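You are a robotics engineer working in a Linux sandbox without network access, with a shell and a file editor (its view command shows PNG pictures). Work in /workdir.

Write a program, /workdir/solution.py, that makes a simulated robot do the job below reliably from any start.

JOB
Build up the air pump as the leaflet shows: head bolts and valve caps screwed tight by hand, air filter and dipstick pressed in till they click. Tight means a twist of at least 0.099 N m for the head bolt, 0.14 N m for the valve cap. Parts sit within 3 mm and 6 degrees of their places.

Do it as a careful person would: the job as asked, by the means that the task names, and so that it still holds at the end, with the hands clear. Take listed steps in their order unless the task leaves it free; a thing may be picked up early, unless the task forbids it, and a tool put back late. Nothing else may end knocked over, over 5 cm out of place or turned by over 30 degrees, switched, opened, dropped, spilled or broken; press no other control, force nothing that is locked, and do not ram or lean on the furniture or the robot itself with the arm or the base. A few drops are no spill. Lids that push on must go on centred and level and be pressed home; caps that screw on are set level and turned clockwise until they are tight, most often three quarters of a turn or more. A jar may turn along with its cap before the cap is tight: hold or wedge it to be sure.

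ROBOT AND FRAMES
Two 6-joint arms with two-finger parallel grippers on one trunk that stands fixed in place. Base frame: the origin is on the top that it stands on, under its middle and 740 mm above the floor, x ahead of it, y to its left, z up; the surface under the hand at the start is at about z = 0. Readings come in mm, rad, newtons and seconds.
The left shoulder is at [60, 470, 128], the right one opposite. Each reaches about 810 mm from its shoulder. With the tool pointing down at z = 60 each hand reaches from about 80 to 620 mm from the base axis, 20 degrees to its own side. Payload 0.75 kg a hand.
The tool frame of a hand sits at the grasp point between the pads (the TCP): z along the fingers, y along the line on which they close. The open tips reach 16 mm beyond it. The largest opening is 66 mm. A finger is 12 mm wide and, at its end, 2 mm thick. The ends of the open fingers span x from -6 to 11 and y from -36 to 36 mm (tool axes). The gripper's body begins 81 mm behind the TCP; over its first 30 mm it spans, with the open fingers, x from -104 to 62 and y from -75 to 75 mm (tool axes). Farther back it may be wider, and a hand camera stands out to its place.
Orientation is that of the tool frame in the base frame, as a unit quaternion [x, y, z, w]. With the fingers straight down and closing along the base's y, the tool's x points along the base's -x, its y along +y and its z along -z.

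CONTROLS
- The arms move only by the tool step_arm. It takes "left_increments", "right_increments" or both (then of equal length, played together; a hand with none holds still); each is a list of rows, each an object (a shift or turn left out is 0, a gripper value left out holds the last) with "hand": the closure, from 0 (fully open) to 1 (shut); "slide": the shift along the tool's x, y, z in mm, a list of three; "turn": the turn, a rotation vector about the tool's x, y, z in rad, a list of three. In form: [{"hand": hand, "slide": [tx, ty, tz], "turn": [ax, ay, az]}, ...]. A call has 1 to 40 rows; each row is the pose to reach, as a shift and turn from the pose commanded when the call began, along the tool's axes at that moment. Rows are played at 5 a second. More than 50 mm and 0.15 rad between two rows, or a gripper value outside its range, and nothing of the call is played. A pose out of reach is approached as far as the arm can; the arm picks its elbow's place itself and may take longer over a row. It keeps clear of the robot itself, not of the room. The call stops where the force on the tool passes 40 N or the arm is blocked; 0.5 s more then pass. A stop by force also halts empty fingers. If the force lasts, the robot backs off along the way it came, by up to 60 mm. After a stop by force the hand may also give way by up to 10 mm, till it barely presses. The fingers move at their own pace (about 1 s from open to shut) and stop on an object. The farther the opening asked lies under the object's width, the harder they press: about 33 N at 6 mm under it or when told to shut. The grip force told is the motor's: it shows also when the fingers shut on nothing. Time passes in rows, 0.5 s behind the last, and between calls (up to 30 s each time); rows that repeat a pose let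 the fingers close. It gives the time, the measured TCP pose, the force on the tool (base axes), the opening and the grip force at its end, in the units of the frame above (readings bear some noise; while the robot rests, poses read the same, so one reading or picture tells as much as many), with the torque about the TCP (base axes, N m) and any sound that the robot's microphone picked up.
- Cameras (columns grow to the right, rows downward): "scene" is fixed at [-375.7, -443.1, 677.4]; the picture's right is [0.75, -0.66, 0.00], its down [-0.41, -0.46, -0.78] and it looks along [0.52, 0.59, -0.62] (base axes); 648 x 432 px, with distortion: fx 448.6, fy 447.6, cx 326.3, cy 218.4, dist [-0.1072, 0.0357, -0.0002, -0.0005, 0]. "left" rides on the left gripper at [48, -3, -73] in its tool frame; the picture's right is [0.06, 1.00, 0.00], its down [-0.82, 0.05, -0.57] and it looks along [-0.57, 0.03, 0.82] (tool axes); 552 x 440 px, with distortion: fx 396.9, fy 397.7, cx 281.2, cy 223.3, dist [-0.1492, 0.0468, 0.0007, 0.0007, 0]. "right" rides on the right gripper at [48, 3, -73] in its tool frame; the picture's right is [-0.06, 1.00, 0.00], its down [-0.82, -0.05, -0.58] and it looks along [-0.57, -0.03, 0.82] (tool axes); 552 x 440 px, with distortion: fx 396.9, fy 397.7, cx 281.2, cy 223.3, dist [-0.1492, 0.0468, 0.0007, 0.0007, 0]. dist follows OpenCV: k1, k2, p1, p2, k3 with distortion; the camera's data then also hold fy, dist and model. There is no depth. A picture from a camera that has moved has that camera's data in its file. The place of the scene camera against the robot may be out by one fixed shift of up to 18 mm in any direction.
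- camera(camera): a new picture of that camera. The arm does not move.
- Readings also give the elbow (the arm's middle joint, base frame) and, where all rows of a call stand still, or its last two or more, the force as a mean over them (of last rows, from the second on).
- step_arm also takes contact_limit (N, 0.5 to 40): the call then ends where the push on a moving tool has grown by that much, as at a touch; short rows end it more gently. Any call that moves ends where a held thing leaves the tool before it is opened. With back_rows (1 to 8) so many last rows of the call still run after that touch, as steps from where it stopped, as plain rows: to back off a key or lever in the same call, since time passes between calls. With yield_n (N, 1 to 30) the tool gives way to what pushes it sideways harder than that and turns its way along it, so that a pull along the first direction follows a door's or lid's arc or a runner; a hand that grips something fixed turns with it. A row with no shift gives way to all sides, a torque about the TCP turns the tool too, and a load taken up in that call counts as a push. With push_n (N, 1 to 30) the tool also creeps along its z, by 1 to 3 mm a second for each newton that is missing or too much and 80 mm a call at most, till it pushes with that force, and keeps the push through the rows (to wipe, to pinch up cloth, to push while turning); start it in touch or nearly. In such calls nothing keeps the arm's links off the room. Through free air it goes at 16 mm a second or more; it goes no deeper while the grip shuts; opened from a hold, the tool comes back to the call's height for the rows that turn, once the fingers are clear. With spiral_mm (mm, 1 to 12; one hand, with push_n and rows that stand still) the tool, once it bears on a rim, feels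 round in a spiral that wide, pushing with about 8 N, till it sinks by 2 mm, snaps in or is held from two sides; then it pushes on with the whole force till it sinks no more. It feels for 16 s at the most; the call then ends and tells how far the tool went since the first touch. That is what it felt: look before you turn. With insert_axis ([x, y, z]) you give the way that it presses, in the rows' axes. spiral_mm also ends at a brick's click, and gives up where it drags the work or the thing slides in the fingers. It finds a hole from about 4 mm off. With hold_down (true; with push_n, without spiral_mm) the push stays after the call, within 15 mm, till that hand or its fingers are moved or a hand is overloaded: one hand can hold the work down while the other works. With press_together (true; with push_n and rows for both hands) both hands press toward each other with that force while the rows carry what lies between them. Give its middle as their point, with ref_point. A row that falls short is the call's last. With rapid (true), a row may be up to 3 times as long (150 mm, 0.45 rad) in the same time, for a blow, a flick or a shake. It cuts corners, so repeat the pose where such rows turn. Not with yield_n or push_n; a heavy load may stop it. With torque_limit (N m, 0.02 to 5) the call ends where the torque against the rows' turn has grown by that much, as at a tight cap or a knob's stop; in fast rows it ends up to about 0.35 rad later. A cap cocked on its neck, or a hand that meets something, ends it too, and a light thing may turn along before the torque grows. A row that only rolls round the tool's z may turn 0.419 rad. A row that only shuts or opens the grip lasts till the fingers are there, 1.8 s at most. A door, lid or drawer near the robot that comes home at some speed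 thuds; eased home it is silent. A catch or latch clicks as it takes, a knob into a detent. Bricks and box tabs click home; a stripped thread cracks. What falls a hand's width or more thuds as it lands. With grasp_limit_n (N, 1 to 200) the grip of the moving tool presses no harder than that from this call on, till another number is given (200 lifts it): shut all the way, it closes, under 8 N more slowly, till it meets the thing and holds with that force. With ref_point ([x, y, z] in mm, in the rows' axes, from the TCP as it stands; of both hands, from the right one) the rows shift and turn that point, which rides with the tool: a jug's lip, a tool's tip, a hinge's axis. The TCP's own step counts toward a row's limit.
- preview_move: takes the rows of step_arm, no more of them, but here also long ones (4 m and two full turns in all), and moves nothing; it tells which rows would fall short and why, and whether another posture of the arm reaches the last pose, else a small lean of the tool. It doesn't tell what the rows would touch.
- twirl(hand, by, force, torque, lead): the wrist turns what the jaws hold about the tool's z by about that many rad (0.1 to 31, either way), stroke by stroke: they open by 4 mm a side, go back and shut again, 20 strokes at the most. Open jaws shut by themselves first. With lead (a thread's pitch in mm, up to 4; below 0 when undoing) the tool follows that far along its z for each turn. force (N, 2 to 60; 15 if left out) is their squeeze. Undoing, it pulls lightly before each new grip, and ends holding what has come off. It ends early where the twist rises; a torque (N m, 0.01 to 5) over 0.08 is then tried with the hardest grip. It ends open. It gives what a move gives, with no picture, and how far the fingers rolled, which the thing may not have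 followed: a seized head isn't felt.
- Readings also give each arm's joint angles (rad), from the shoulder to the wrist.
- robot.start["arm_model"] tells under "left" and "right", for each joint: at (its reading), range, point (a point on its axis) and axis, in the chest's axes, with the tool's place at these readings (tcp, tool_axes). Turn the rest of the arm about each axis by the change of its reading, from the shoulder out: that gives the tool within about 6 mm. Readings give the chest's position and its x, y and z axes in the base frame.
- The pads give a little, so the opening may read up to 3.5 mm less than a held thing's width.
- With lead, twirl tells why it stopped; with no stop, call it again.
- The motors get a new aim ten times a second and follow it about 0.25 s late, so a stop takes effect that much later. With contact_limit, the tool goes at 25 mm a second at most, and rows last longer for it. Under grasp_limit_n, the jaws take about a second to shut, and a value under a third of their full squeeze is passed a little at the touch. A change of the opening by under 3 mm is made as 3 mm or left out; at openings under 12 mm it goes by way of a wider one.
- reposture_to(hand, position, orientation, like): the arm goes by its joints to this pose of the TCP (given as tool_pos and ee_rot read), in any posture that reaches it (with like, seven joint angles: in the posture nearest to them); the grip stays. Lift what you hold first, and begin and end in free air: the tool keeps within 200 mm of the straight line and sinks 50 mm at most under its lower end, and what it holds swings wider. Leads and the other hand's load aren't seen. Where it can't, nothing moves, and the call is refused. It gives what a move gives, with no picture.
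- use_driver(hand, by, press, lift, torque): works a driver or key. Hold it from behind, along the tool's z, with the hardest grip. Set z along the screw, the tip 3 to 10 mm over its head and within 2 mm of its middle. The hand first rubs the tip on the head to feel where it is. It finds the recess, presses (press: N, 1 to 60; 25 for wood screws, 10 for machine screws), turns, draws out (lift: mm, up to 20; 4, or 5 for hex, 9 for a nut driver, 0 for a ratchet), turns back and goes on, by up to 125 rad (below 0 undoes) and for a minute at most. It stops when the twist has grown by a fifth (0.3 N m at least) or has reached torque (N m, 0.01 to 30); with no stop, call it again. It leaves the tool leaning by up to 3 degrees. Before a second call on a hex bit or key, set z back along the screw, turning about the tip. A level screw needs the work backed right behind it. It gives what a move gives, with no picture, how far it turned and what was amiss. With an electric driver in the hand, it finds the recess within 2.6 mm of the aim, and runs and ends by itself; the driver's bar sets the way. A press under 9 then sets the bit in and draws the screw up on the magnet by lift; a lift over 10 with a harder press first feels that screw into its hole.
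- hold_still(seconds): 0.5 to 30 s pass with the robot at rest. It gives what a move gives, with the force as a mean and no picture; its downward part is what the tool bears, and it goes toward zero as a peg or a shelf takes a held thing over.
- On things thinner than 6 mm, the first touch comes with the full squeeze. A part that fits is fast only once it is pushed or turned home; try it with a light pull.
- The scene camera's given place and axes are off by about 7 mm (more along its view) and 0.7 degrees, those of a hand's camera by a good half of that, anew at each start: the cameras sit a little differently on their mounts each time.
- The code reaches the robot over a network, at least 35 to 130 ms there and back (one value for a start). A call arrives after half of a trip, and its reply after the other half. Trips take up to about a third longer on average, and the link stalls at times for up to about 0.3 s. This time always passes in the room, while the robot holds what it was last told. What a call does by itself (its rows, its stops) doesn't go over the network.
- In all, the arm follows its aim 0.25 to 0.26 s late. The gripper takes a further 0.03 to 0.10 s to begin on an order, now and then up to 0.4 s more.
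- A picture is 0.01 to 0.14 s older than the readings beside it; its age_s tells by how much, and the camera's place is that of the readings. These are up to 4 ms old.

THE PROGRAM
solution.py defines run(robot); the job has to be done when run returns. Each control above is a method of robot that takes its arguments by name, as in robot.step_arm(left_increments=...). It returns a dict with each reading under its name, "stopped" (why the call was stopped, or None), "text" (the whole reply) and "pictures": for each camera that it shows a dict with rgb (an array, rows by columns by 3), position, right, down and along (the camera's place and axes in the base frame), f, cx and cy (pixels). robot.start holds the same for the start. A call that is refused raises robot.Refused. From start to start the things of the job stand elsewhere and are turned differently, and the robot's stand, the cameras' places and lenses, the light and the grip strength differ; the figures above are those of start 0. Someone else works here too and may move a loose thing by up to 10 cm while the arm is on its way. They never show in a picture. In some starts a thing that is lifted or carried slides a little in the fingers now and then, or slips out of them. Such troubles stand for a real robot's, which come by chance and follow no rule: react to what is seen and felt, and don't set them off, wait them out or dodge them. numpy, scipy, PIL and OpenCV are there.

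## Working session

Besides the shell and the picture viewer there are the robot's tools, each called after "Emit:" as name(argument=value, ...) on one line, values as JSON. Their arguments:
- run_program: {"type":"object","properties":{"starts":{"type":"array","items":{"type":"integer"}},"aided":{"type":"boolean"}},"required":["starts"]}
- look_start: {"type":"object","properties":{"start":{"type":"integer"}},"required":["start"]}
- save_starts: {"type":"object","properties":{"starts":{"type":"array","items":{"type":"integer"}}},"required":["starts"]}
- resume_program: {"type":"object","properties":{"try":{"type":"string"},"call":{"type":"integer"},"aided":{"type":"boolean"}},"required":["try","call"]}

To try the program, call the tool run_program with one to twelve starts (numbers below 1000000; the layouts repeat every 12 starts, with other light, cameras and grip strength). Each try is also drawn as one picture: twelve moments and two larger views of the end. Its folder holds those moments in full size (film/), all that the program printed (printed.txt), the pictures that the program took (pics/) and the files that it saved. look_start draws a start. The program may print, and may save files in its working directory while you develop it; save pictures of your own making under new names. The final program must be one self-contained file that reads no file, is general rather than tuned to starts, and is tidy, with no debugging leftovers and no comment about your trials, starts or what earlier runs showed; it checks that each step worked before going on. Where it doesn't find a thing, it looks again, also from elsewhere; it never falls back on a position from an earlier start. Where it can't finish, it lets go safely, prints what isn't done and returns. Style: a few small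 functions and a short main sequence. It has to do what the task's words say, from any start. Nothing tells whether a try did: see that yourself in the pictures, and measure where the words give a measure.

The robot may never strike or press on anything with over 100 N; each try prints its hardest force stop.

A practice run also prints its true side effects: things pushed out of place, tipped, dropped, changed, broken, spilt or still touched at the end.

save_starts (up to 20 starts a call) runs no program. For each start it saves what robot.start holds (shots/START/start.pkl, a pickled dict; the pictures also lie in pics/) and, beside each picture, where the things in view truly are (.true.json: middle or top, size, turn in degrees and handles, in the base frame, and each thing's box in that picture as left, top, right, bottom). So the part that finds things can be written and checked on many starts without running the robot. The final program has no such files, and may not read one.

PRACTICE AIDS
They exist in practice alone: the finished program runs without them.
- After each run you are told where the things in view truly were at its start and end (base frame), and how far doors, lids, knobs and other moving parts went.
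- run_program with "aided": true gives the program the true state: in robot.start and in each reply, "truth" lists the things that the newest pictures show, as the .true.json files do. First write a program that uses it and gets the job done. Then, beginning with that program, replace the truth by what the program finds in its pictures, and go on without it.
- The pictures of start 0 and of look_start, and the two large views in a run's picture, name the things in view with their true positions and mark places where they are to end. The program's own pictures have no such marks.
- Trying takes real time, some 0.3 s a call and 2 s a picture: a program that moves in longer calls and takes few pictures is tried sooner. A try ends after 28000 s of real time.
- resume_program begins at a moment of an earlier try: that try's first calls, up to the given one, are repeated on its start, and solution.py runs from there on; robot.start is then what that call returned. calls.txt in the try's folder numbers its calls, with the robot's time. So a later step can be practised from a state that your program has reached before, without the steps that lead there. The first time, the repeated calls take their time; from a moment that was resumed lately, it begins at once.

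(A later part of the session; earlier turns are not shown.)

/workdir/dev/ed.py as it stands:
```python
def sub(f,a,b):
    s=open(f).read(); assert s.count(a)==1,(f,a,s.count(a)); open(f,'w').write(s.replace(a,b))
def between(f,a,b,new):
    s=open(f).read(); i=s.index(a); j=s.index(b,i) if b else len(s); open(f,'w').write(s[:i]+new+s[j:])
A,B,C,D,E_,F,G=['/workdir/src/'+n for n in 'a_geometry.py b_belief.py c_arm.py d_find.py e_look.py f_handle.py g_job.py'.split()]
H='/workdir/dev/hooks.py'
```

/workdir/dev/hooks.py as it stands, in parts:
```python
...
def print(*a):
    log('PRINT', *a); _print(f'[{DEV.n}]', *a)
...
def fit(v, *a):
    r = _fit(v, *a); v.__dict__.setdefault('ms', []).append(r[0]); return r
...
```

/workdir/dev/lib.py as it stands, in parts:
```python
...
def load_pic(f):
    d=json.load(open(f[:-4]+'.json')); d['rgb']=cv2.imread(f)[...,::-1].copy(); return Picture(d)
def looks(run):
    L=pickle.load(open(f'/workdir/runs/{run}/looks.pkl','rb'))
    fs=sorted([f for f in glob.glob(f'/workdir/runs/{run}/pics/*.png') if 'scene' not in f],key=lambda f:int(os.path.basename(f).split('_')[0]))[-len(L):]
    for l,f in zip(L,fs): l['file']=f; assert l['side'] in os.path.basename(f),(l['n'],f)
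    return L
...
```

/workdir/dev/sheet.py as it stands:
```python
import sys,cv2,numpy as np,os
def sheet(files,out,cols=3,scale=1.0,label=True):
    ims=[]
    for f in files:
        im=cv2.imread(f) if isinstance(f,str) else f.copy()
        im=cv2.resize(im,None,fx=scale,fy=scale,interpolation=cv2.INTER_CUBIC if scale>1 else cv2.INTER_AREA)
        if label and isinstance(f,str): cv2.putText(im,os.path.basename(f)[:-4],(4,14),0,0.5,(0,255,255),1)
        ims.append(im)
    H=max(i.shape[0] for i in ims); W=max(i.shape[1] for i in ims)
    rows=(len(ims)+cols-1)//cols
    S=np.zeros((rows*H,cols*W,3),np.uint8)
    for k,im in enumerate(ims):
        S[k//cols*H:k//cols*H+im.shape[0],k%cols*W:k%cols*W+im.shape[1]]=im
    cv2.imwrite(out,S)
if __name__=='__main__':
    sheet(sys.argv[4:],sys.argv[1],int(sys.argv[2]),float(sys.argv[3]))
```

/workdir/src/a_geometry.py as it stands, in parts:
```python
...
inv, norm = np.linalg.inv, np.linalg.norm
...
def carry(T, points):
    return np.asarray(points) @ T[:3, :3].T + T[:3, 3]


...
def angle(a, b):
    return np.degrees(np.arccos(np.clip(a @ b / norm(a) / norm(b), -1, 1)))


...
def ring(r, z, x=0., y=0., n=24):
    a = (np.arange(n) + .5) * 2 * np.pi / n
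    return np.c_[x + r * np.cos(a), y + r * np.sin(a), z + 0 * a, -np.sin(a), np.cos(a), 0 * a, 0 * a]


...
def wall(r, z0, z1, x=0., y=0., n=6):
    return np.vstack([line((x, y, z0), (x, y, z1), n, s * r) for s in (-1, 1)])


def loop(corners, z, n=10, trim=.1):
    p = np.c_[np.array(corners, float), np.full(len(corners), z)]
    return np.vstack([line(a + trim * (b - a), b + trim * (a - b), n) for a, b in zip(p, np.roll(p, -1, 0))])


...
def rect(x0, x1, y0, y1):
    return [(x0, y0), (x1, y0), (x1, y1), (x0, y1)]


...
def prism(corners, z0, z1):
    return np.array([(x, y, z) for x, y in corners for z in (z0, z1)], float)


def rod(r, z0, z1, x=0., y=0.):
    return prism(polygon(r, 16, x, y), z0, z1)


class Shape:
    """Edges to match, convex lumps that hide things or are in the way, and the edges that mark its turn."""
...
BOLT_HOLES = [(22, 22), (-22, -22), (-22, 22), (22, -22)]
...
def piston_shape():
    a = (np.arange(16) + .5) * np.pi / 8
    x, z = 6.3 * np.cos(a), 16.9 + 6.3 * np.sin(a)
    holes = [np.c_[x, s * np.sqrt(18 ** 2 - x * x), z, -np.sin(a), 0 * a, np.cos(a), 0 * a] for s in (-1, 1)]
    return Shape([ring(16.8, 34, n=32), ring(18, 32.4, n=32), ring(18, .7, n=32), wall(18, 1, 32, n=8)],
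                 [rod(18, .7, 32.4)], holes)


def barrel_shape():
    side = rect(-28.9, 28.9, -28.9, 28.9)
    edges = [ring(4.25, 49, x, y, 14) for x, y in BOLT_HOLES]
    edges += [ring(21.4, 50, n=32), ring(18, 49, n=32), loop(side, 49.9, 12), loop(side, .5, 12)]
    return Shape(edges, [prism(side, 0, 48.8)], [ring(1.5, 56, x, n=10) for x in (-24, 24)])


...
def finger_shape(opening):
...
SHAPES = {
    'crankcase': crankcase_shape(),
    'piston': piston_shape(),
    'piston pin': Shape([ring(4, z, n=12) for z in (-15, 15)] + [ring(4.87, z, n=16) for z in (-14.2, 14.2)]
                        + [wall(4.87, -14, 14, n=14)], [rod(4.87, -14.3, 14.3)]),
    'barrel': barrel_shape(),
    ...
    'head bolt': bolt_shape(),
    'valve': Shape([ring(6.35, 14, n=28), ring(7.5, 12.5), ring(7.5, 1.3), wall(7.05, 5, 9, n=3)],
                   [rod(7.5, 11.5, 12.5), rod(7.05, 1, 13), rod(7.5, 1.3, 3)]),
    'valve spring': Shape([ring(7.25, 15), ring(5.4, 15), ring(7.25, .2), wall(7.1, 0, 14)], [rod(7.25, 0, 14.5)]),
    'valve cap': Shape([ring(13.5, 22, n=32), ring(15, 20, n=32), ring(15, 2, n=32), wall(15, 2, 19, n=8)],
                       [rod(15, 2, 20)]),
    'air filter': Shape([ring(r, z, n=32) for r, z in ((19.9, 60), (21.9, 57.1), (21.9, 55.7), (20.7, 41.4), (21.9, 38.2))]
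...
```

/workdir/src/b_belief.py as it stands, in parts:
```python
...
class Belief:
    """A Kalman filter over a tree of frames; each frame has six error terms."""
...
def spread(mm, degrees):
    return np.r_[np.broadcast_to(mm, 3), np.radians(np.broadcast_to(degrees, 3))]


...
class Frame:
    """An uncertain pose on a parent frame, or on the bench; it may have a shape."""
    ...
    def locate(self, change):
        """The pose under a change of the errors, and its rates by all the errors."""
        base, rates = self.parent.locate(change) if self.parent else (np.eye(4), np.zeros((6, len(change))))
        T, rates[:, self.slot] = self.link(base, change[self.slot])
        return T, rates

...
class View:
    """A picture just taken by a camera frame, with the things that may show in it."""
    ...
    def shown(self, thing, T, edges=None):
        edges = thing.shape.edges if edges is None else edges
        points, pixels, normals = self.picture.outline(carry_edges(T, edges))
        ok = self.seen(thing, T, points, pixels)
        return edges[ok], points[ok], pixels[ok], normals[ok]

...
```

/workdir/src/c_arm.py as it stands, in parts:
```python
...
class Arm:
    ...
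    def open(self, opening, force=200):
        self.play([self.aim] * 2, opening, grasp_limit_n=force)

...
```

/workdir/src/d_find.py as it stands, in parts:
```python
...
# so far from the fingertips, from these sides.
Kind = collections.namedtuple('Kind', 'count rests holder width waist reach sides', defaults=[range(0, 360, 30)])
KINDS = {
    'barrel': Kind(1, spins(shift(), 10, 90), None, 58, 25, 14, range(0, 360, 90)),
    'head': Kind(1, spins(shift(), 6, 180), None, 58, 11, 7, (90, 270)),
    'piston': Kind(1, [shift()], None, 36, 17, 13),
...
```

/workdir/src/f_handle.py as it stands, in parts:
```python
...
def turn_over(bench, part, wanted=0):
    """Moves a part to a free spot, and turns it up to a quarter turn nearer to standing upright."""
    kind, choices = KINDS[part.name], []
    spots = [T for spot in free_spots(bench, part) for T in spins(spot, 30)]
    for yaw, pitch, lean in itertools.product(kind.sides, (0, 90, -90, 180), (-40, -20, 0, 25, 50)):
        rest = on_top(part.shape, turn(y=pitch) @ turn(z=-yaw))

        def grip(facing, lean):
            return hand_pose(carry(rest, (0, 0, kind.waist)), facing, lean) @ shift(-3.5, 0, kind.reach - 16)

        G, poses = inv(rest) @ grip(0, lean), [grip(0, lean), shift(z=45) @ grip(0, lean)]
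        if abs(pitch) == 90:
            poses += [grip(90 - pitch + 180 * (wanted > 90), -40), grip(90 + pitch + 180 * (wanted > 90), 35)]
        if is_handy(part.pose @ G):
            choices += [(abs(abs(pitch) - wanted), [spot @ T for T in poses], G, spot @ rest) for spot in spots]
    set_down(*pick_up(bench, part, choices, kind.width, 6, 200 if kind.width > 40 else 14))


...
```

View /workdir/v/s.png

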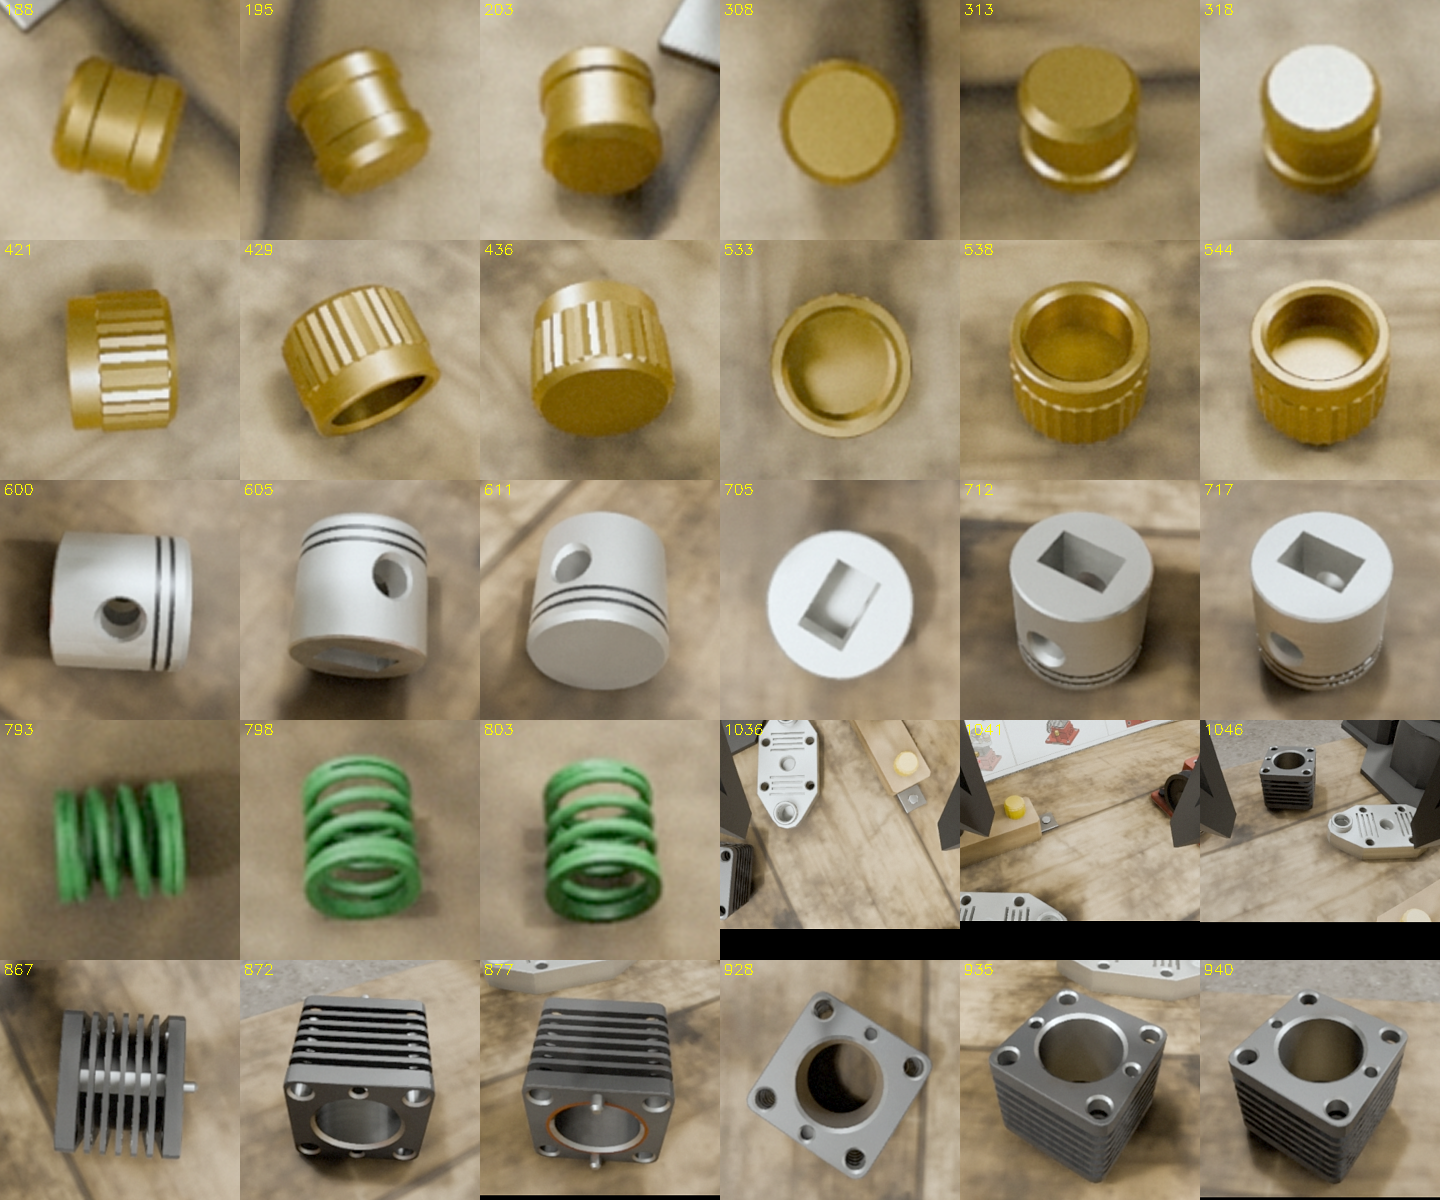

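```bash
cd /workdir; cat > dev/scan.py <<'E'
exec(open('/workdir/dev/lib.py').read())
def fitted(run,name,n,sig=(1.5,3)):
    l=[l for l in looks(run) if l['n']==n][0]; cam=l['cam']
    T=min([T for k,T in l['things'] if k==name],key=lambda T:angle(T[:3,3]-cam[:3,3],cam[:3,2]-.2*cam[:3,1]))
    b=Belief(); v=View(load_pic(l['file']),Frame(b,None,cam),[]); p=Frame(b,None,T,spread(*sig),name)
    m,ch,cov=v.fit(p); return v,p,p.locate(ch)[0],m
def prof(v,p,T,edges):
    _,_,px,nr=v.shown(p,inv(v.camera.pose)@T,edges)
    if len(px)<6: return 0
    at=px[:,None].astype(np.float32); gx=cv2.remap(v.picture.gx,at,None,1)[:,0]; gy=cv2.remap(v.picture.gy,at,None,1)[:,0]
    return np.median(norm(gx*nr[:,:1]+gy*nr[:,1:],axis=1))
def peaks(xs,ys):
    ys=np.array(ys); return ' '.join(f'{xs[i]:.1f}({ys[i]:.0f})' for i in range(1,len(ys)-1) if ys[i]>ys[i-1] and ys[i]>=ys[i+1] and ys[i]>1.5)
E
cat > /tmp/s1.py <<'E'
exec(open('/workdir/dev/scan.py').read())
for run,name,ns,r,zs in [('036_start0','piston',(600,605,611,712,717),18,np.arange(-3,37,.1)),('035_start0','piston',(670,676,682),18,np.arange(-3,37,.1)),('036_start0','valve cap',(421,429,436,538,544),15,np.arange(-3,25,.1)),('036_start0','valve',(188,195,203,313),7.5,np.arange(-2,16,.1))]:
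    for n in ns:
        v,p,T,m=fitted(run,name,n); print(name,n,f'{m:.2f}',peaks(zs,[prof(v,p,T,ring(r,z,n=48)) for z in zs]))
for name,ns,z,rs in [('valve cap',(533,538,544),0,np.arange(8,17,.1)),('barrel',(928,935,940),-.1,np.arange(15,23,.1)),('piston',(705,712),0,np.arange(15,20,.1))]:
    for n in ns:
        v,p,T,m=fitted('036_start0',name,n); print(name,n,f'{m:.2f}',peaks(rs,[prof(v,p,T,ring(r,z,n=48)) for r in rs]))
for n in (928,935,940):
    v,p,T,m=fitted('036_start0','barrel',n); rs=np.arange(1,7,.1)
    print(peaks(rs,[prof(v,p,T,np.vstack([ring(r,-.1,x) for x in (-24,24)])) for r in rs]),'|',peaks(rs,[prof(v,p,T,np.vstack([ring(r,-.1,x,y) for x,y in BOLT_HOLES])) for r in rs]))
for n in (867,872,877):
    v,p,T,m=fitted('036_start0','barrel',n); zs=np.arange(-3,53,.1); print(n,m,peaks(zs,[prof(v,p,T,loop(rect(-29,29,-29,29),z,trim=.2)) for z in zs]))
E
python3 /tmp/s1.py
```

```text
piston 600 0.49 -2.8(3) -2.4(2) -2.1(2) -1.9(2) -1.4(2) 0.4(24) 14.0(2) 25.1(27) 26.4(27) 28.7(25) 30.0(27) 32.4(3) 32.9(3) 33.4(6) 34.2(3) 34.4(3)
piston 605 0.57 -2.6(2) -2.2(2) -1.7(2) -0.8(2) 0.4(11) 10.4(2) 17.8(2) 18.5(2) 19.2(2) 20.7(4) 21.4(2) 22.6(2) 23.5(4) 25.1(21) 26.7(20) 28.5(20) 28.7(19) 30.1(21) 32.9(12) 33.3(12)
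piston 611 0.68 -2.7(2) -2.1(2) 0.3(10) 0.7(10) 1.3(9) 11.0(2) 12.1(2) 13.1(4) 13.5(5) 14.3(4) 14.7(4) 18.4(2) 20.0(2) 20.9(2) 21.5(2) 22.0(2) 22.2(2) 25.1(25) 26.1(19) 26.6(23) 28.5(25) 30.0(25) 31.5(3) 32.6(5) 34.1(4) 35.6(3)
piston 712 0.81 -2.7(2) -1.2(5) 0.9(19) 9.6(2) 11.8(2) 12.8(3) 13.2(3) 16.8(6) 19.4(3) 20.4(3) 21.1(4) 24.3(14) 24.5(14) 26.2(9) 26.5(9) 28.0(12) 29.8(10) 32.3(12) 33.0(10) 34.9(4) 35.1(4) 35.5(4)
piston 717 0.72 0.6(19) 1.7(13) 2.1(11) 8.7(2) 9.3(2) 12.1(2) 12.3(2) 12.5(2) 14.0(2) 14.2(2) 15.7(3) 17.4(3) 19.1(3) 19.6(3) 20.7(3) 23.2(5) 24.2(9) 24.5(9) 25.8(5) 26.1(6) 26.7(5) 27.6(5) 28.3(6) 29.9(6) 30.4(5) 31.6(8) 32.1(8) 33.0(8) 34.0(4) 34.4(4) 35.2(3) 35.6(4) 36.6(4)
piston 670 0.55 -2.9(2) -2.2(2) -1.2(2) -0.9(2) 0.7(23) 3.8(2) 5.9(2) 6.6(2) 12.0(2) 12.6(2) 13.6(3) 14.7(3) 15.4(5) 15.6(4) 16.6(3) 17.7(2) 18.1(2) 18.5(3) 18.8(3) 19.6(2) 20.3(3) 20.8(3) 21.7(3) 22.0(3) 22.2(3) 23.0(3) 25.3(31) 26.5(31) 28.7(28) 30.0(30) 32.0(2) 32.4(2) 33.4(3) 34.0(6) 35.0(2) 35.8(2) 36.8(2)
piston 676 0.55 0.7(15) 12.5(2) 13.6(3) 14.0(2) 15.2(2) 15.7(2) 16.4(3) 17.6(2) 18.2(2) 18.6(2) 19.0(2) 19.9(2) 25.2(32) 26.5(30) 28.7(30) 30.0(28) 31.8(2) 32.1(2) 32.3(2) 32.5(2) 33.3(5) 34.0(9) 35.9(2)
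piston 682 0.58 -2.1(3) -1.8(3) -1.3(2) -1.1(2) -0.8(2) -0.6(3) 0.4(13) 11.4(2) 12.4(2) 12.8(3) 13.4(3) 14.1(2) 14.7(2) 16.1(2) 16.9(2) 17.2(2) 17.7(2) 18.7(3) 19.8(2) 20.3(2) 20.8(2) 21.2(2) 21.4(2) 22.7(3) 23.2(3) 25.2(30) 26.6(30) 28.7(28) 30.0(29) 31.4(3) 31.8(2) 33.3(11)
valve cap 421 0.47 -2.8(2) -2.0(3) -1.4(3) -0.5(7) -0.1(9) 0.1(8) 0.4(7) 0.9(4) 1.2(4) 6.3(11) 10.6(2) 13.2(2) 13.5(2) 15.6(2) 16.1(2) 16.5(2) 16.9(2) 17.1(2) 17.5(2) 18.2(2) 18.5(2) 18.7(2) 20.0(15) 20.2(16) 21.3(10) 21.7(11) 21.9(10) 22.2(10)
valve cap 429 0.63 -2.7(2) -2.4(2) -2.2(2) -1.6(3) -0.5(4) -0.3(4) 0.0(4) 2.0(12) 3.0(4) 3.5(3) 3.8(2) 5.3(6) 5.8(9) 6.1(8) 6.4(7) 6.6(7) 7.5(5) 8.0(4) 9.0(5) 9.3(5) 9.7(5) 10.2(5) 11.1(4) 11.9(4) 13.0(5) 13.5(5) 13.7(5) 14.8(4) 15.4(5) 17.1(6) 17.7(7) 18.1(7) 19.9(19) 20.2(19) 20.9(18) 21.2(18)
valve cap 436 0.60 -2.8(2) -2.5(2) -2.2(2) 0.9(12) 2.9(6) 4.0(5) 4.8(6) 5.7(8) 6.4(13) 8.6(5) 9.3(4) 9.9(4) 10.7(4) 11.7(4) 12.2(4) 12.8(5) 13.3(5) 14.8(6) 15.3(5) 16.9(6) 17.2(6) 17.7(5) 18.2(6) 18.6(8) 19.3(15) 19.6(11) 20.5(13) 20.9(14) 22.2(5) 23.4(3)
valve cap 538 0.75 -2.2(2) -0.6(4) 1.7(17) 1.9(18) 3.0(12) 3.7(8) 5.4(9) 5.8(10) 6.4(13) 6.7(13) 8.6(14) 10.7(5) 11.6(5) 12.1(5) 12.7(5) 13.4(5) 14.6(5) 15.2(5) 18.5(13) 19.0(13) 20.5(17) 24.6(5)
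valve cap 544 0.67 -2.4(2) -1.2(2) -0.4(4) -0.1(4) 0.8(9) 1.3(8) 2.3(13) 2.7(14) 4.2(3) 5.7(3) 5.9(3) 6.2(4) 7.0(5) 7.7(5) 8.7(9) 10.1(4) 10.3(4) 10.6(3) 11.4(4) 12.0(4) 13.2(5) 13.4(5) 13.9(7) 15.0(4) 18.6(18) 19.1(18) 19.6(19) 22.9(5) 24.3(4)
valve 188 0.54 0.2(14) 0.7(12) 0.9(11) 1.2(10) 2.3(4) 2.7(3) 2.9(3) 3.8(7) 4.6(7) 5.9(2) 6.7(2) 7.3(2) 7.6(2) 7.9(2) 9.5(6) 10.0(8) 11.3(2) 11.5(2) 12.8(9) 13.0(10) 13.2(10) 14.0(19)
valve 195 0.53 -0.3(6) 0.0(6) 0.9(14) 1.3(12) 1.8(14) 2.5(5) 3.9(13) 4.4(11) 5.3(7) 6.1(5) 6.9(6) 7.6(7) 7.9(7) 8.3(7) 9.2(10) 10.2(13) 12.3(18) 12.5(18) 13.3(16) 15.3(2)
valve 203 0.70 1.3(22) 1.9(20) 2.8(14) 3.7(22) 4.8(18) 5.1(18) 6.7(5) 7.2(5) 7.6(6) 8.2(7) 9.7(14) 10.1(13) 11.1(11) 11.4(11) 11.8(18) 12.1(20) 12.4(20) 12.9(18) 15.0(4) 15.6(4)
valve 313 0.79 -1.8(4) -1.6(4) -0.9(3) 1.3(15) 1.5(14) 2.3(15) 2.5(13) 4.2(7) 5.1(8) 6.1(12) 6.3(12) 6.5(12) 7.3(14) 7.6(14) 8.0(15) 9.8(16) 10.0(17) 10.3(15) 10.8(13) 11.6(12) 12.0(13) 12.2(13) 12.8(13) 14.9(5) 15.3(4)
valve cap 533 0.79 8.2(2) 9.2(3) 9.4(3) 9.8(4) 10.1(4) 11.3(13) 12.4(17) 13.5(3) 14.5(11) 14.7(11) 16.6(2)
valve cap 538 0.75 9.5(5) 9.9(4) 10.2(4) 11.3(5) 11.6(5) 12.1(8) 12.5(9) 13.6(16) 16.0(2)
valve cap 544 0.67 8.4(4) 8.6(5) 9.2(6) 9.6(6) 10.4(13) 11.1(8) 11.3(9) 12.2(19) 14.1(10) 15.3(5)
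barrel 928 0.90 15.3(3) 15.8(3) 16.0(2) 18.0(20) 19.8(3) 20.1(3)
barrel 935 0.86 15.7(3) 16.2(3) 16.5(4) 17.1(13) 19.8(16) 20.4(10)
barrel 940 0.85 15.2(3) 15.4(3) 17.0(10) 17.6(6) 18.0(5) 18.6(7) 19.7(9)
piston 705 0.91 17.9(24)
piston 712 0.81 17.5(13) 18.0(14)
1.1(5) 2.8(18) 6.3(3) | 1.3(3) 1.8(3) 2.7(3) 4.2(25) 5.5(5)
1.8(19) 2.0(19) 3.4(16) 3.7(16) 5.1(5) 5.9(2) 6.3(2) 6.5(2) | 1.5(3) 2.1(3) 3.3(16) 3.5(16) 5.3(15)
1.7(17) 2.7(10) 3.1(8) 3.6(11) 4.5(6) 5.3(2) 5.9(2) 6.4(2) | 3.4(19) 4.3(13) 5.0(10) 5.3(9) 6.5(3)
867 0.41698168268102936 -2.8(2) -1.2(2) 0.5(13) 8.5(21) 9.6(11) 11.0(2) 12.1(31) 15.0(23) 16.4(2) 18.2(29) 21.0(26) 22.5(2) 22.7(2) 24.4(31) 27.0(27) 30.5(29) 33.2(30) 36.7(26) 39.3(31) 42.9(25) 47.4(2) 47.9(2) 49.9(11) 52.5(3) 52.7(3)
872 0.8587424984165541 0.5(24) 8.9(40) 12.1(39) 15.1(41) 18.3(40) 21.2(42) 24.4(40) 27.3(41) 30.6(39) 33.7(42) 36.7(39) 39.7(40) 42.9(39) 49.5(10)
877 0.671031515748592 0.5(12) 8.2(24) 11.8(25) 14.5(23) 17.9(24) 20.6(24) 24.1(25) 26.7(23) 30.3(25) 33.0(22) 36.5(20) 39.0(21) 42.7(19) 48.3(8) 48.9(7) 49.9(9) 50.2(9)
```

```bash
cd /workdir; awk -F'[][]' '$2>=744 && $2<=803' runs/036_start0/log.txt | grep -v "track on\|preview\|crankcase" | cut -c1-150 | awk 'NR<=16 || NR>=30' | head -50; python3 - <<'E'
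exec(open('/workdir/dev/lib.py').read())
for l in looks('036_start0'):
    if 720<l['n']<830: print(l['n'],[o['centre'] for o in l['truth'] if o['name']=='valve spring'])
E
```

```text
[744] CHOICE right ['3.8/33/50', '3.8/34/50', '5.6/-38/40', '15.0/-38/40', '5.6/-38/40', '10.5/142/35']
[746] r 22 tcp [ -67.18 -130.85   64.42] z [-22.37  37.78] yaw 121 lag [ 2.98 -1.83 -1.40] F [0.00 2.00 2.00] M 0.04 w 65.5 0.1
[747]   track loose valve spring 0.93 moved [ 0.45  0.09 -0.11] at [ 74.73 -57.70  -0.03] r[0.00 0.00 0.00]
[749] r 3 tcp [ -74.19 -113.15   42.28] z [-22.14  38.07] yaw 120 lag [-1.50  0.20  1.37] F [-0.00 -3.00  2.00] M 0.03 w 65.5 0.1
[750]   track loose valve spring 0.88 moved [-0.21  0.08 -0.02] at [ 74.71 -57.69  -0.03] r[0.00 0.00 0.00]
[751] r 2 tcp [ -73.79 -112.69   42.40] z [-22.24  38.08] yaw 120 lag [-1.70 -0.30  1.27] F [-2.00 -2.00  1.00] M 0.02 w 26.6 0.1
[752] r 3 tcp [ -73.85 -111.58   34.30] z [-21.87  38.20] yaw 120 lag [-0.73 -1.30 -1.71] F [1.00 1.00 2.00] M 0.03 w 26.6 0.1
[753] r 3 tcp [ -75.28 -111.96   27.87] z [-21.89  38.11] yaw 120 lag [-0.12 -1.63 -1.77] F [1.00 1.00 2.00] M 0.06 w 26.6 0.1
[754] r 3 tcp [ -75.63 -112.75   24.62] z [-21.76  38.20] yaw 120 lag [ 0.24 -1.34 -2.36] F [ 1.00 -0.00  1.00] M 0.07 w 26.6 0.0
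[755] r 3 tcp [ -76.23 -113.55   19.50] z [-21.84  37.89] yaw 120 lag [ 0.84 -0.54 -0.36] F [-1.00 -1.00  3.00] M 0.04 w 26.6 0.0
[756] r 1 tcp [ -76.43 -113.94   18.57] z [-21.90  37.81] yaw 120 lag [ 1.26  0.11 -0.52] F [ 0.00 -2.00  3.00] M 0.04 w 26.6 0.1
[757]   track loose valve spring 0.69 moved [ 0.08 -0.03  0.11] at [ 74.72 -57.69  -0.03] r[0.00 0.00 0.00]
[758] r 1 tcp [ -76.36 -111.52   18.97] z [-22.04  38.01] yaw 120 lag [ 0.58 -1.96 -0.46] F [-2.00 -2.00  2.00] M 0.05 w 26.6 0.0
[759] r 1 tcp [ -76.04 -111.30   18.87] z [-22.15  38.03] yaw 120 lag [ 0.81 -3.13 -0.59] F [ 0.00  3.00 -1.00] M 0.04 w 26.6 0.1
[760] r 1 tcp [ -76.24 -112.52   18.84] z [-22.10  38.07] yaw 120 lag [ 1.31 -3.04 -0.75] F [ 1.00  3.00 -4.00] M -0.05 w 26.6 0.1
[761] r 2 tcp [ -75.86 -114.63   18.33] z [-22.02  37.91] yaw 120 lag [ 0.91 -0.94 -0.25] F [ 1.00  2.00 -1.00] M 0.03 w 13.1 12.0
[777] r 1 valve spring [-137.66 -275.74   21.54] z [28.78 49.55] yaw 61 lag [-0.87  0.64  2.55] F [ 1.00  4.00 -2.00] M 0.02 w 13.1 12.1
[778] r 3 valve spring [-137.65 -273.66   17.22] z [28.97 49.44] yaw 60 lag [-0.03 -1.45 -1.57] F [0.00 1.00 2.00] M -0.01 w 13.1 11.9
[779] r 3 valve spring [-137.75 -273.98   13.61] z [29.00 49.42] yaw 60 lag [ 0.01 -1.61 -2.08] F [1.00 1.00 1.00] M 0.01 w 13.1 12.0
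[780] r 3 valve spring [-137.62 -274.70   10.58] z [28.91 49.47] yaw 60 lag [-0.12 -1.18 -2.11] F [-0.00  0.00  2.00] M 0.02 w 13.1 11.5
[781] r 3 valve spring [-137.62 -274.26    7.87] z [29.00 49.42] yaw 60 lag [-0.19 -1.56 -2.44] F [0.00 0.00 6.00] M 0.02 w 13.1 11.9
[782] r 1 valve spring [-137.86 -274.63    7.56] z [28.95 49.45] yaw 60 lag [-0.05 -1.27 -3.06] F [ 1.00 -1.00 10.00] M 0.02 w 13.1 11.6
[783] r 1 valve spring [-138.07 -275.11    8.01] z [28.86 49.50] yaw 60 lag [ 0.20  0.40 -0.40] F [-0.00  1.00 -2.00] M 0.05 w 13.1 12.2
[784] r 1 tcp [-129.43 -260.13   17.47] z [-19.03 -31.93] yaw 60 lag [ 0.20  0.20 -0.30] F [ 0.00 -3.00 -2.00] M -0.00 w 13.1 12.1
[785] r 2 tcp [-129.45 -259.86   18.36] z [-18.99 -32.13] yaw 60 lag [ 0.20 -0.10 -1.20] F [-0.00 -3.00 -0.00] M -0.00 w 25.3 0.0
[786] r 8 tcp [-129.63 -259.82   61.50] z [-19.10 -32.17] yaw 61 lag [ 0.30 -0.50  1.00] F [-0.00 -0.00 -3.00] M 0.00 w 25.3 0.1
[791] r 22 tcp [ -91.32 -261.75  110.57] z [ 13.28 -25.86] yaw 118 lag [-0.11  0.53 -0.41] F [ 0.00  5.00 -0.00] M 0.01 w 65.7 0.0
[792] r 11 tcp [-148.20 -262.56   83.87] z [ 20.95 -11.97] yaw 149 lag [-1.09  0.60 -2.58] F [-0.00  1.00  2.00] M -0.00 w 65.7 0.2
[793]   track loose valve spring 0.56 moved [-1.23 -0.65 -0.24] at [  15.42 -226.88    6.99] r[-90.94   0.23 -47.69]
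[796] r 22 tcp [-150.43 -285.74   68.42] z [1.94 8.04] yaw 75 lag [-0.06 -2.60  1.21] F [-0.00  4.00  0.00] M -0.05 w 65.7 0.0
[797] r 8 tcp [-150.90 -290.95   66.65] z [ 7.08 13.14] yaw 60 lag [-0.23 -2.18  0.18] F [-1.00  4.00 -1.00] M -0.06 w 65.7 0.0
[798]   track loose valve spring 0.86 moved [-0.75  0.37 -0.32] at [  15.11 -226.71    6.74] r[-91.36   0.12 -47.47]
[801] r 22 tcp [-135.12 -265.49   65.45] z [-13.83   4.58] yaw 161 lag [ 1.28 -0.19  0.84] F [ 0.00 -2.00 -1.00] M 0.06 w 65.7 0.0
[802] r 19 tcp [-121.11 -244.51   66.68] z [ -7.39 -12.73] yaw -120 lag [ 1.18 -0.32 -0.23] F [ 0.00 -4.00 -0.00] M -0.03 w 65.7 0.1
[803]   track loose valve spring 0.62 moved [ 0.24 -0.26 -0.11] at [  15.17 -226.78    6.67] r[-91.57   0.10 -47.39]
[803] PHOTO valve spring [  15.17 -226.78    6.67] r[-91.57   0.10 -47.39] tilt 88
[803] TRUTH valve spring [([19.0, -219.0, 7.0], 150.0, 90, [-2.0, 17.0])]
[803] SAVED
724 [[75.0, -56.0, 8.0], [48.0, -248.0, 8.0]]
747 [[75.0, -56.0, 8.0], [48.0, -248.0, 8.0]]
750 [[75.0, -56.0, 8.0], [48.0, -248.0, 8.0]]
757 [[75.0, -56.0, 8.0], [48.0, -248.0, 8.0]]
771 [[21.0, -217.0, 38.0], [48.0, -248.0, 8.0]]
793 [[19.0, -219.0, 7.0], [48.0, -248.0, 8.0]]
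798 [[19.0, -219.0, 7.0], [21.0, -318.0, 8.0]]
803 [[19.0, -219.0, 7.0], [21.0, -318.0, 8.0]]
811 [[19.0, -219.0, 7.0], [21.0, -318.0, 8.0]]
822 [[19.0, -219.0, 7.0], [21.0, -318.0, 8.0]]
825 [[19.0, -219.0, 7.0], [21.0, -318.0, 8.0]]
```

```bash
cd /workdir; cat > /tmp/e5.py <<'E'
exec(open('/workdir/dev/ed.py').read())
sub(A,"""    return Shape([ring(16.8, 34, n=32), ring(18, 32.4, n=32), ring(18, .7, n=32), wall(18, 1, 32, n=8)],
                 [rod(18, .7, 32.4)], holes)""","""    rings = [ring(r, z, n=32) for r, z in ((16.8, 34), (18, 32.4), (18, 30), (18, 25.2), (18, .7))]
    return Shape(rings + [wall(18, 1, 32, n=8)], [rod(18, .7, 32.4)], holes)""")
sub(A,"""    edges = [ring(4.25, 49, x, y, 14) for x, y in BOLT_HOLES]
    edges += [ring(21.4, 50, n=32), ring(18, 49, n=32), loop(side, 49.9, 12), loop(side, .5, 12)]
    return Shape(edges, [prism(side, 0, 48.8)],""","""    edges = [ring(4.25, z, x, y, 14) for x, y in BOLT_HOLES for z in (1, 49)] + [ring(2.8, 1, x, n=14) for x in (-24, 24)]
    edges += [ring(21.4, 50, n=32), ring(18, 49, n=32), ring(18, 1, n=32), loop(side, 49.9, 12), loop(side, .5, 12)]
    return Shape(edges, [prism(side, 1.2, 48.8)],""")
sub(A,"""Shape([ring(6.35, 14, n=28), ring(7.5, 12.5), ring(7.5, 1.3), wall(7.05, 5, 9, n=3)],
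                   [rod(7.5, 11.5, 12.5), rod(7.05, 1, 13), rod(7.5, 1.3, 3)]),""","""Shape([ring(6.35, z, n=28) for z in (0, 14)] + [ring(7.5, z) for z in (1.4, 12.5)] + [wall(7.05, 5, 9, n=3)],
                   [rod(7.5, 11.5, 12.5), rod(7.05, 1, 13), rod(7.5, 1.4, 3)]),""")
sub(A,"ring(5.4, 15), ring(7.25, .2), wall","ring(5.4, 15), ring(7.25, .2), ring(5.4, 0), wall")
sub(A,"""Shape([ring(13.5, 22, n=32), ring(15, 20, n=32), ring(15, 2, n=32), wall(15, 2, 19, n=8)],
                       [rod(15, 2, 20)]),""","""Shape([ring(r, z, n=32) for r, z in ((13.5, 22), (15, 20), (14.8, 6.3), (14.5, .9), (12.4, 0))]
                       + [wall(15, 7, 19, n=8)], [rod(14.8, 6.5, 20), rod(14.5, .9, 7)]),""")
sub(D,"'count rests holder width waist reach sides', defaults=[range(0, 360, 30)])","'count rests holder width waist reach sides pitch', defaults=[range(0, 360, 30), 90])")
sub(D,"7, (90, 270)),","7, (90, 270), 70),")
sub(F,"(0, 90, -90, 180), (-40, -20, 0, 25, 50))","(0, kind.pitch, -kind.pitch, 180), (-60, -40, -20, 0, 25, 50, 70))")
E
python3 /tmp/e5.py
cat > dev/cmp.py <<'E'
# cmp.py name runs... : fits with the old and the new shapes
exec(open('/workdir/dev/lib.py').read())
O={}; exec(open('/workdir/src_old3/a_geometry.py').read(),O); NEW=dict(SHAPES)
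for name in sys.argv[1].split(','):
    rows={}
    for run in sys.argv[2:]:
        for l in looks(run):
            idx={'piston':(0,1),'barrel':(3,),'valve':(13,),'valve cap':(17,19),'valve spring':(15,),'head':(4,),'air filter':(21,),'dipstick':(22,)}[name]
            if l['step'] not in idx: continue
            c=[k for k,(n,T) in enumerate(l['things']) if n==name]
            if not c: continue
            k=min(c,key=lambda k:norm(l['things'][k][1][:3,3]-l['tool'][:3,3]))
            if norm(l['things'][k][1][:3,3]-l['cam'][:3,3])>230: continue
            pic=load_pic(l['file']); res=[]
            for S in (O['SHAPES'],NEW):
                b=Belief(); th=[]
                for j,(n,T) in enumerate(l['things']):
                    f=Frame(b,None,T,spread(.8,1) if j==k else np.zeros(6),n); f.shape=finger_shape(l['opening']) if not n else S[n] if j==k else SHAPES[n]; th.append(f)
                v=View(pic,Frame(b,None,l['cam']),th); m,ch,cov=v.fit(th[k]); res.append((m,th[k].locate(ch)[0] if m else None))
            if res[0][0] and res[1][0]:
                z=l['things'][k][1][2,3]; kind='held' if l['held'] else 'loose' if z<25 else 'on'
                mid=SHAPES[name].middle; d=carry(res[1][1],mid)-carry(res[0][1],mid)
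                rows.setdefault(kind,[]).append([res[0][0],res[1][0],norm(d[:2]),d[2],angle(res[0][1][:3,2],res[1][1][:3,2])])
    for kind,r in rows.items():
        r=np.array(r); print(name,kind,len(r),'mean',r.mean(0),'min match',r[:,:2].min(0),'max',np.abs(r[:,2:]).max(0))
E
time python3 dev/cmp.py "piston,barrel,valve,valve cap" 030_start0 030_start1 030_start2 030_start3 030_start6 030_start7 030_start9
```

```text
piston loose 42 mean [0.64 0.62 0.09 0.01 0.08] min match [0.03 0.02] max [2.06 0.41 1.11]
piston held 60 mean [0.66 0.69 0.03 0.   0.05] min match [0.41 0.51] max [0.12 0.04 0.15]
piston on 28 mean [0.7  0.71 0.04 0.02 0.06] min match [0.56 0.63] max [0.19 0.08 0.13]
barrel loose 37 mean [0.8 0.8 0.  0.  0. ] min match [0.1 0.1] max [0. 0. 0.]
barrel held 32 mean [0.72 0.72 0.   0.   0.  ] min match [0.68 0.68] max [0. 0. 0.]
barrel on 7 mean [0.83 0.83 0.   0.   0.  ] min match [0.81 0.81] max [0. 0. 0.]
valve loose 28 mean [0.79 0.78 0.08 0.05 0.14] min match [0.7  0.69] max [0.21 0.14 0.37]
valve held 23 mean [0.63 0.62 0.14 0.07 0.24] min match [0.09 0.09] max [0.2  0.12 0.31]
valve on 7 mean [0.86 0.86 0.   0.   0.  ] min match [0.79 0.79] max [0. 0. 0.]
valve cap loose 28 mean [0.72 0.71 0.13 0.09 0.21] min match [0.57 0.59] max [0.36 0.32 0.44]
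valve cap held 28 mean [0.57 0.6  0.17 0.11 0.22] min match [0.53 0.54] max [0.45 0.25 0.39]
valve cap on 49 mean [0.72 0.69 0.2  0.21 0.35] min match [0.63 0.61] max [0.3  0.39 0.7 ]
real	1m26.882s
user	2m48.710s
sys	0m1.730s
```

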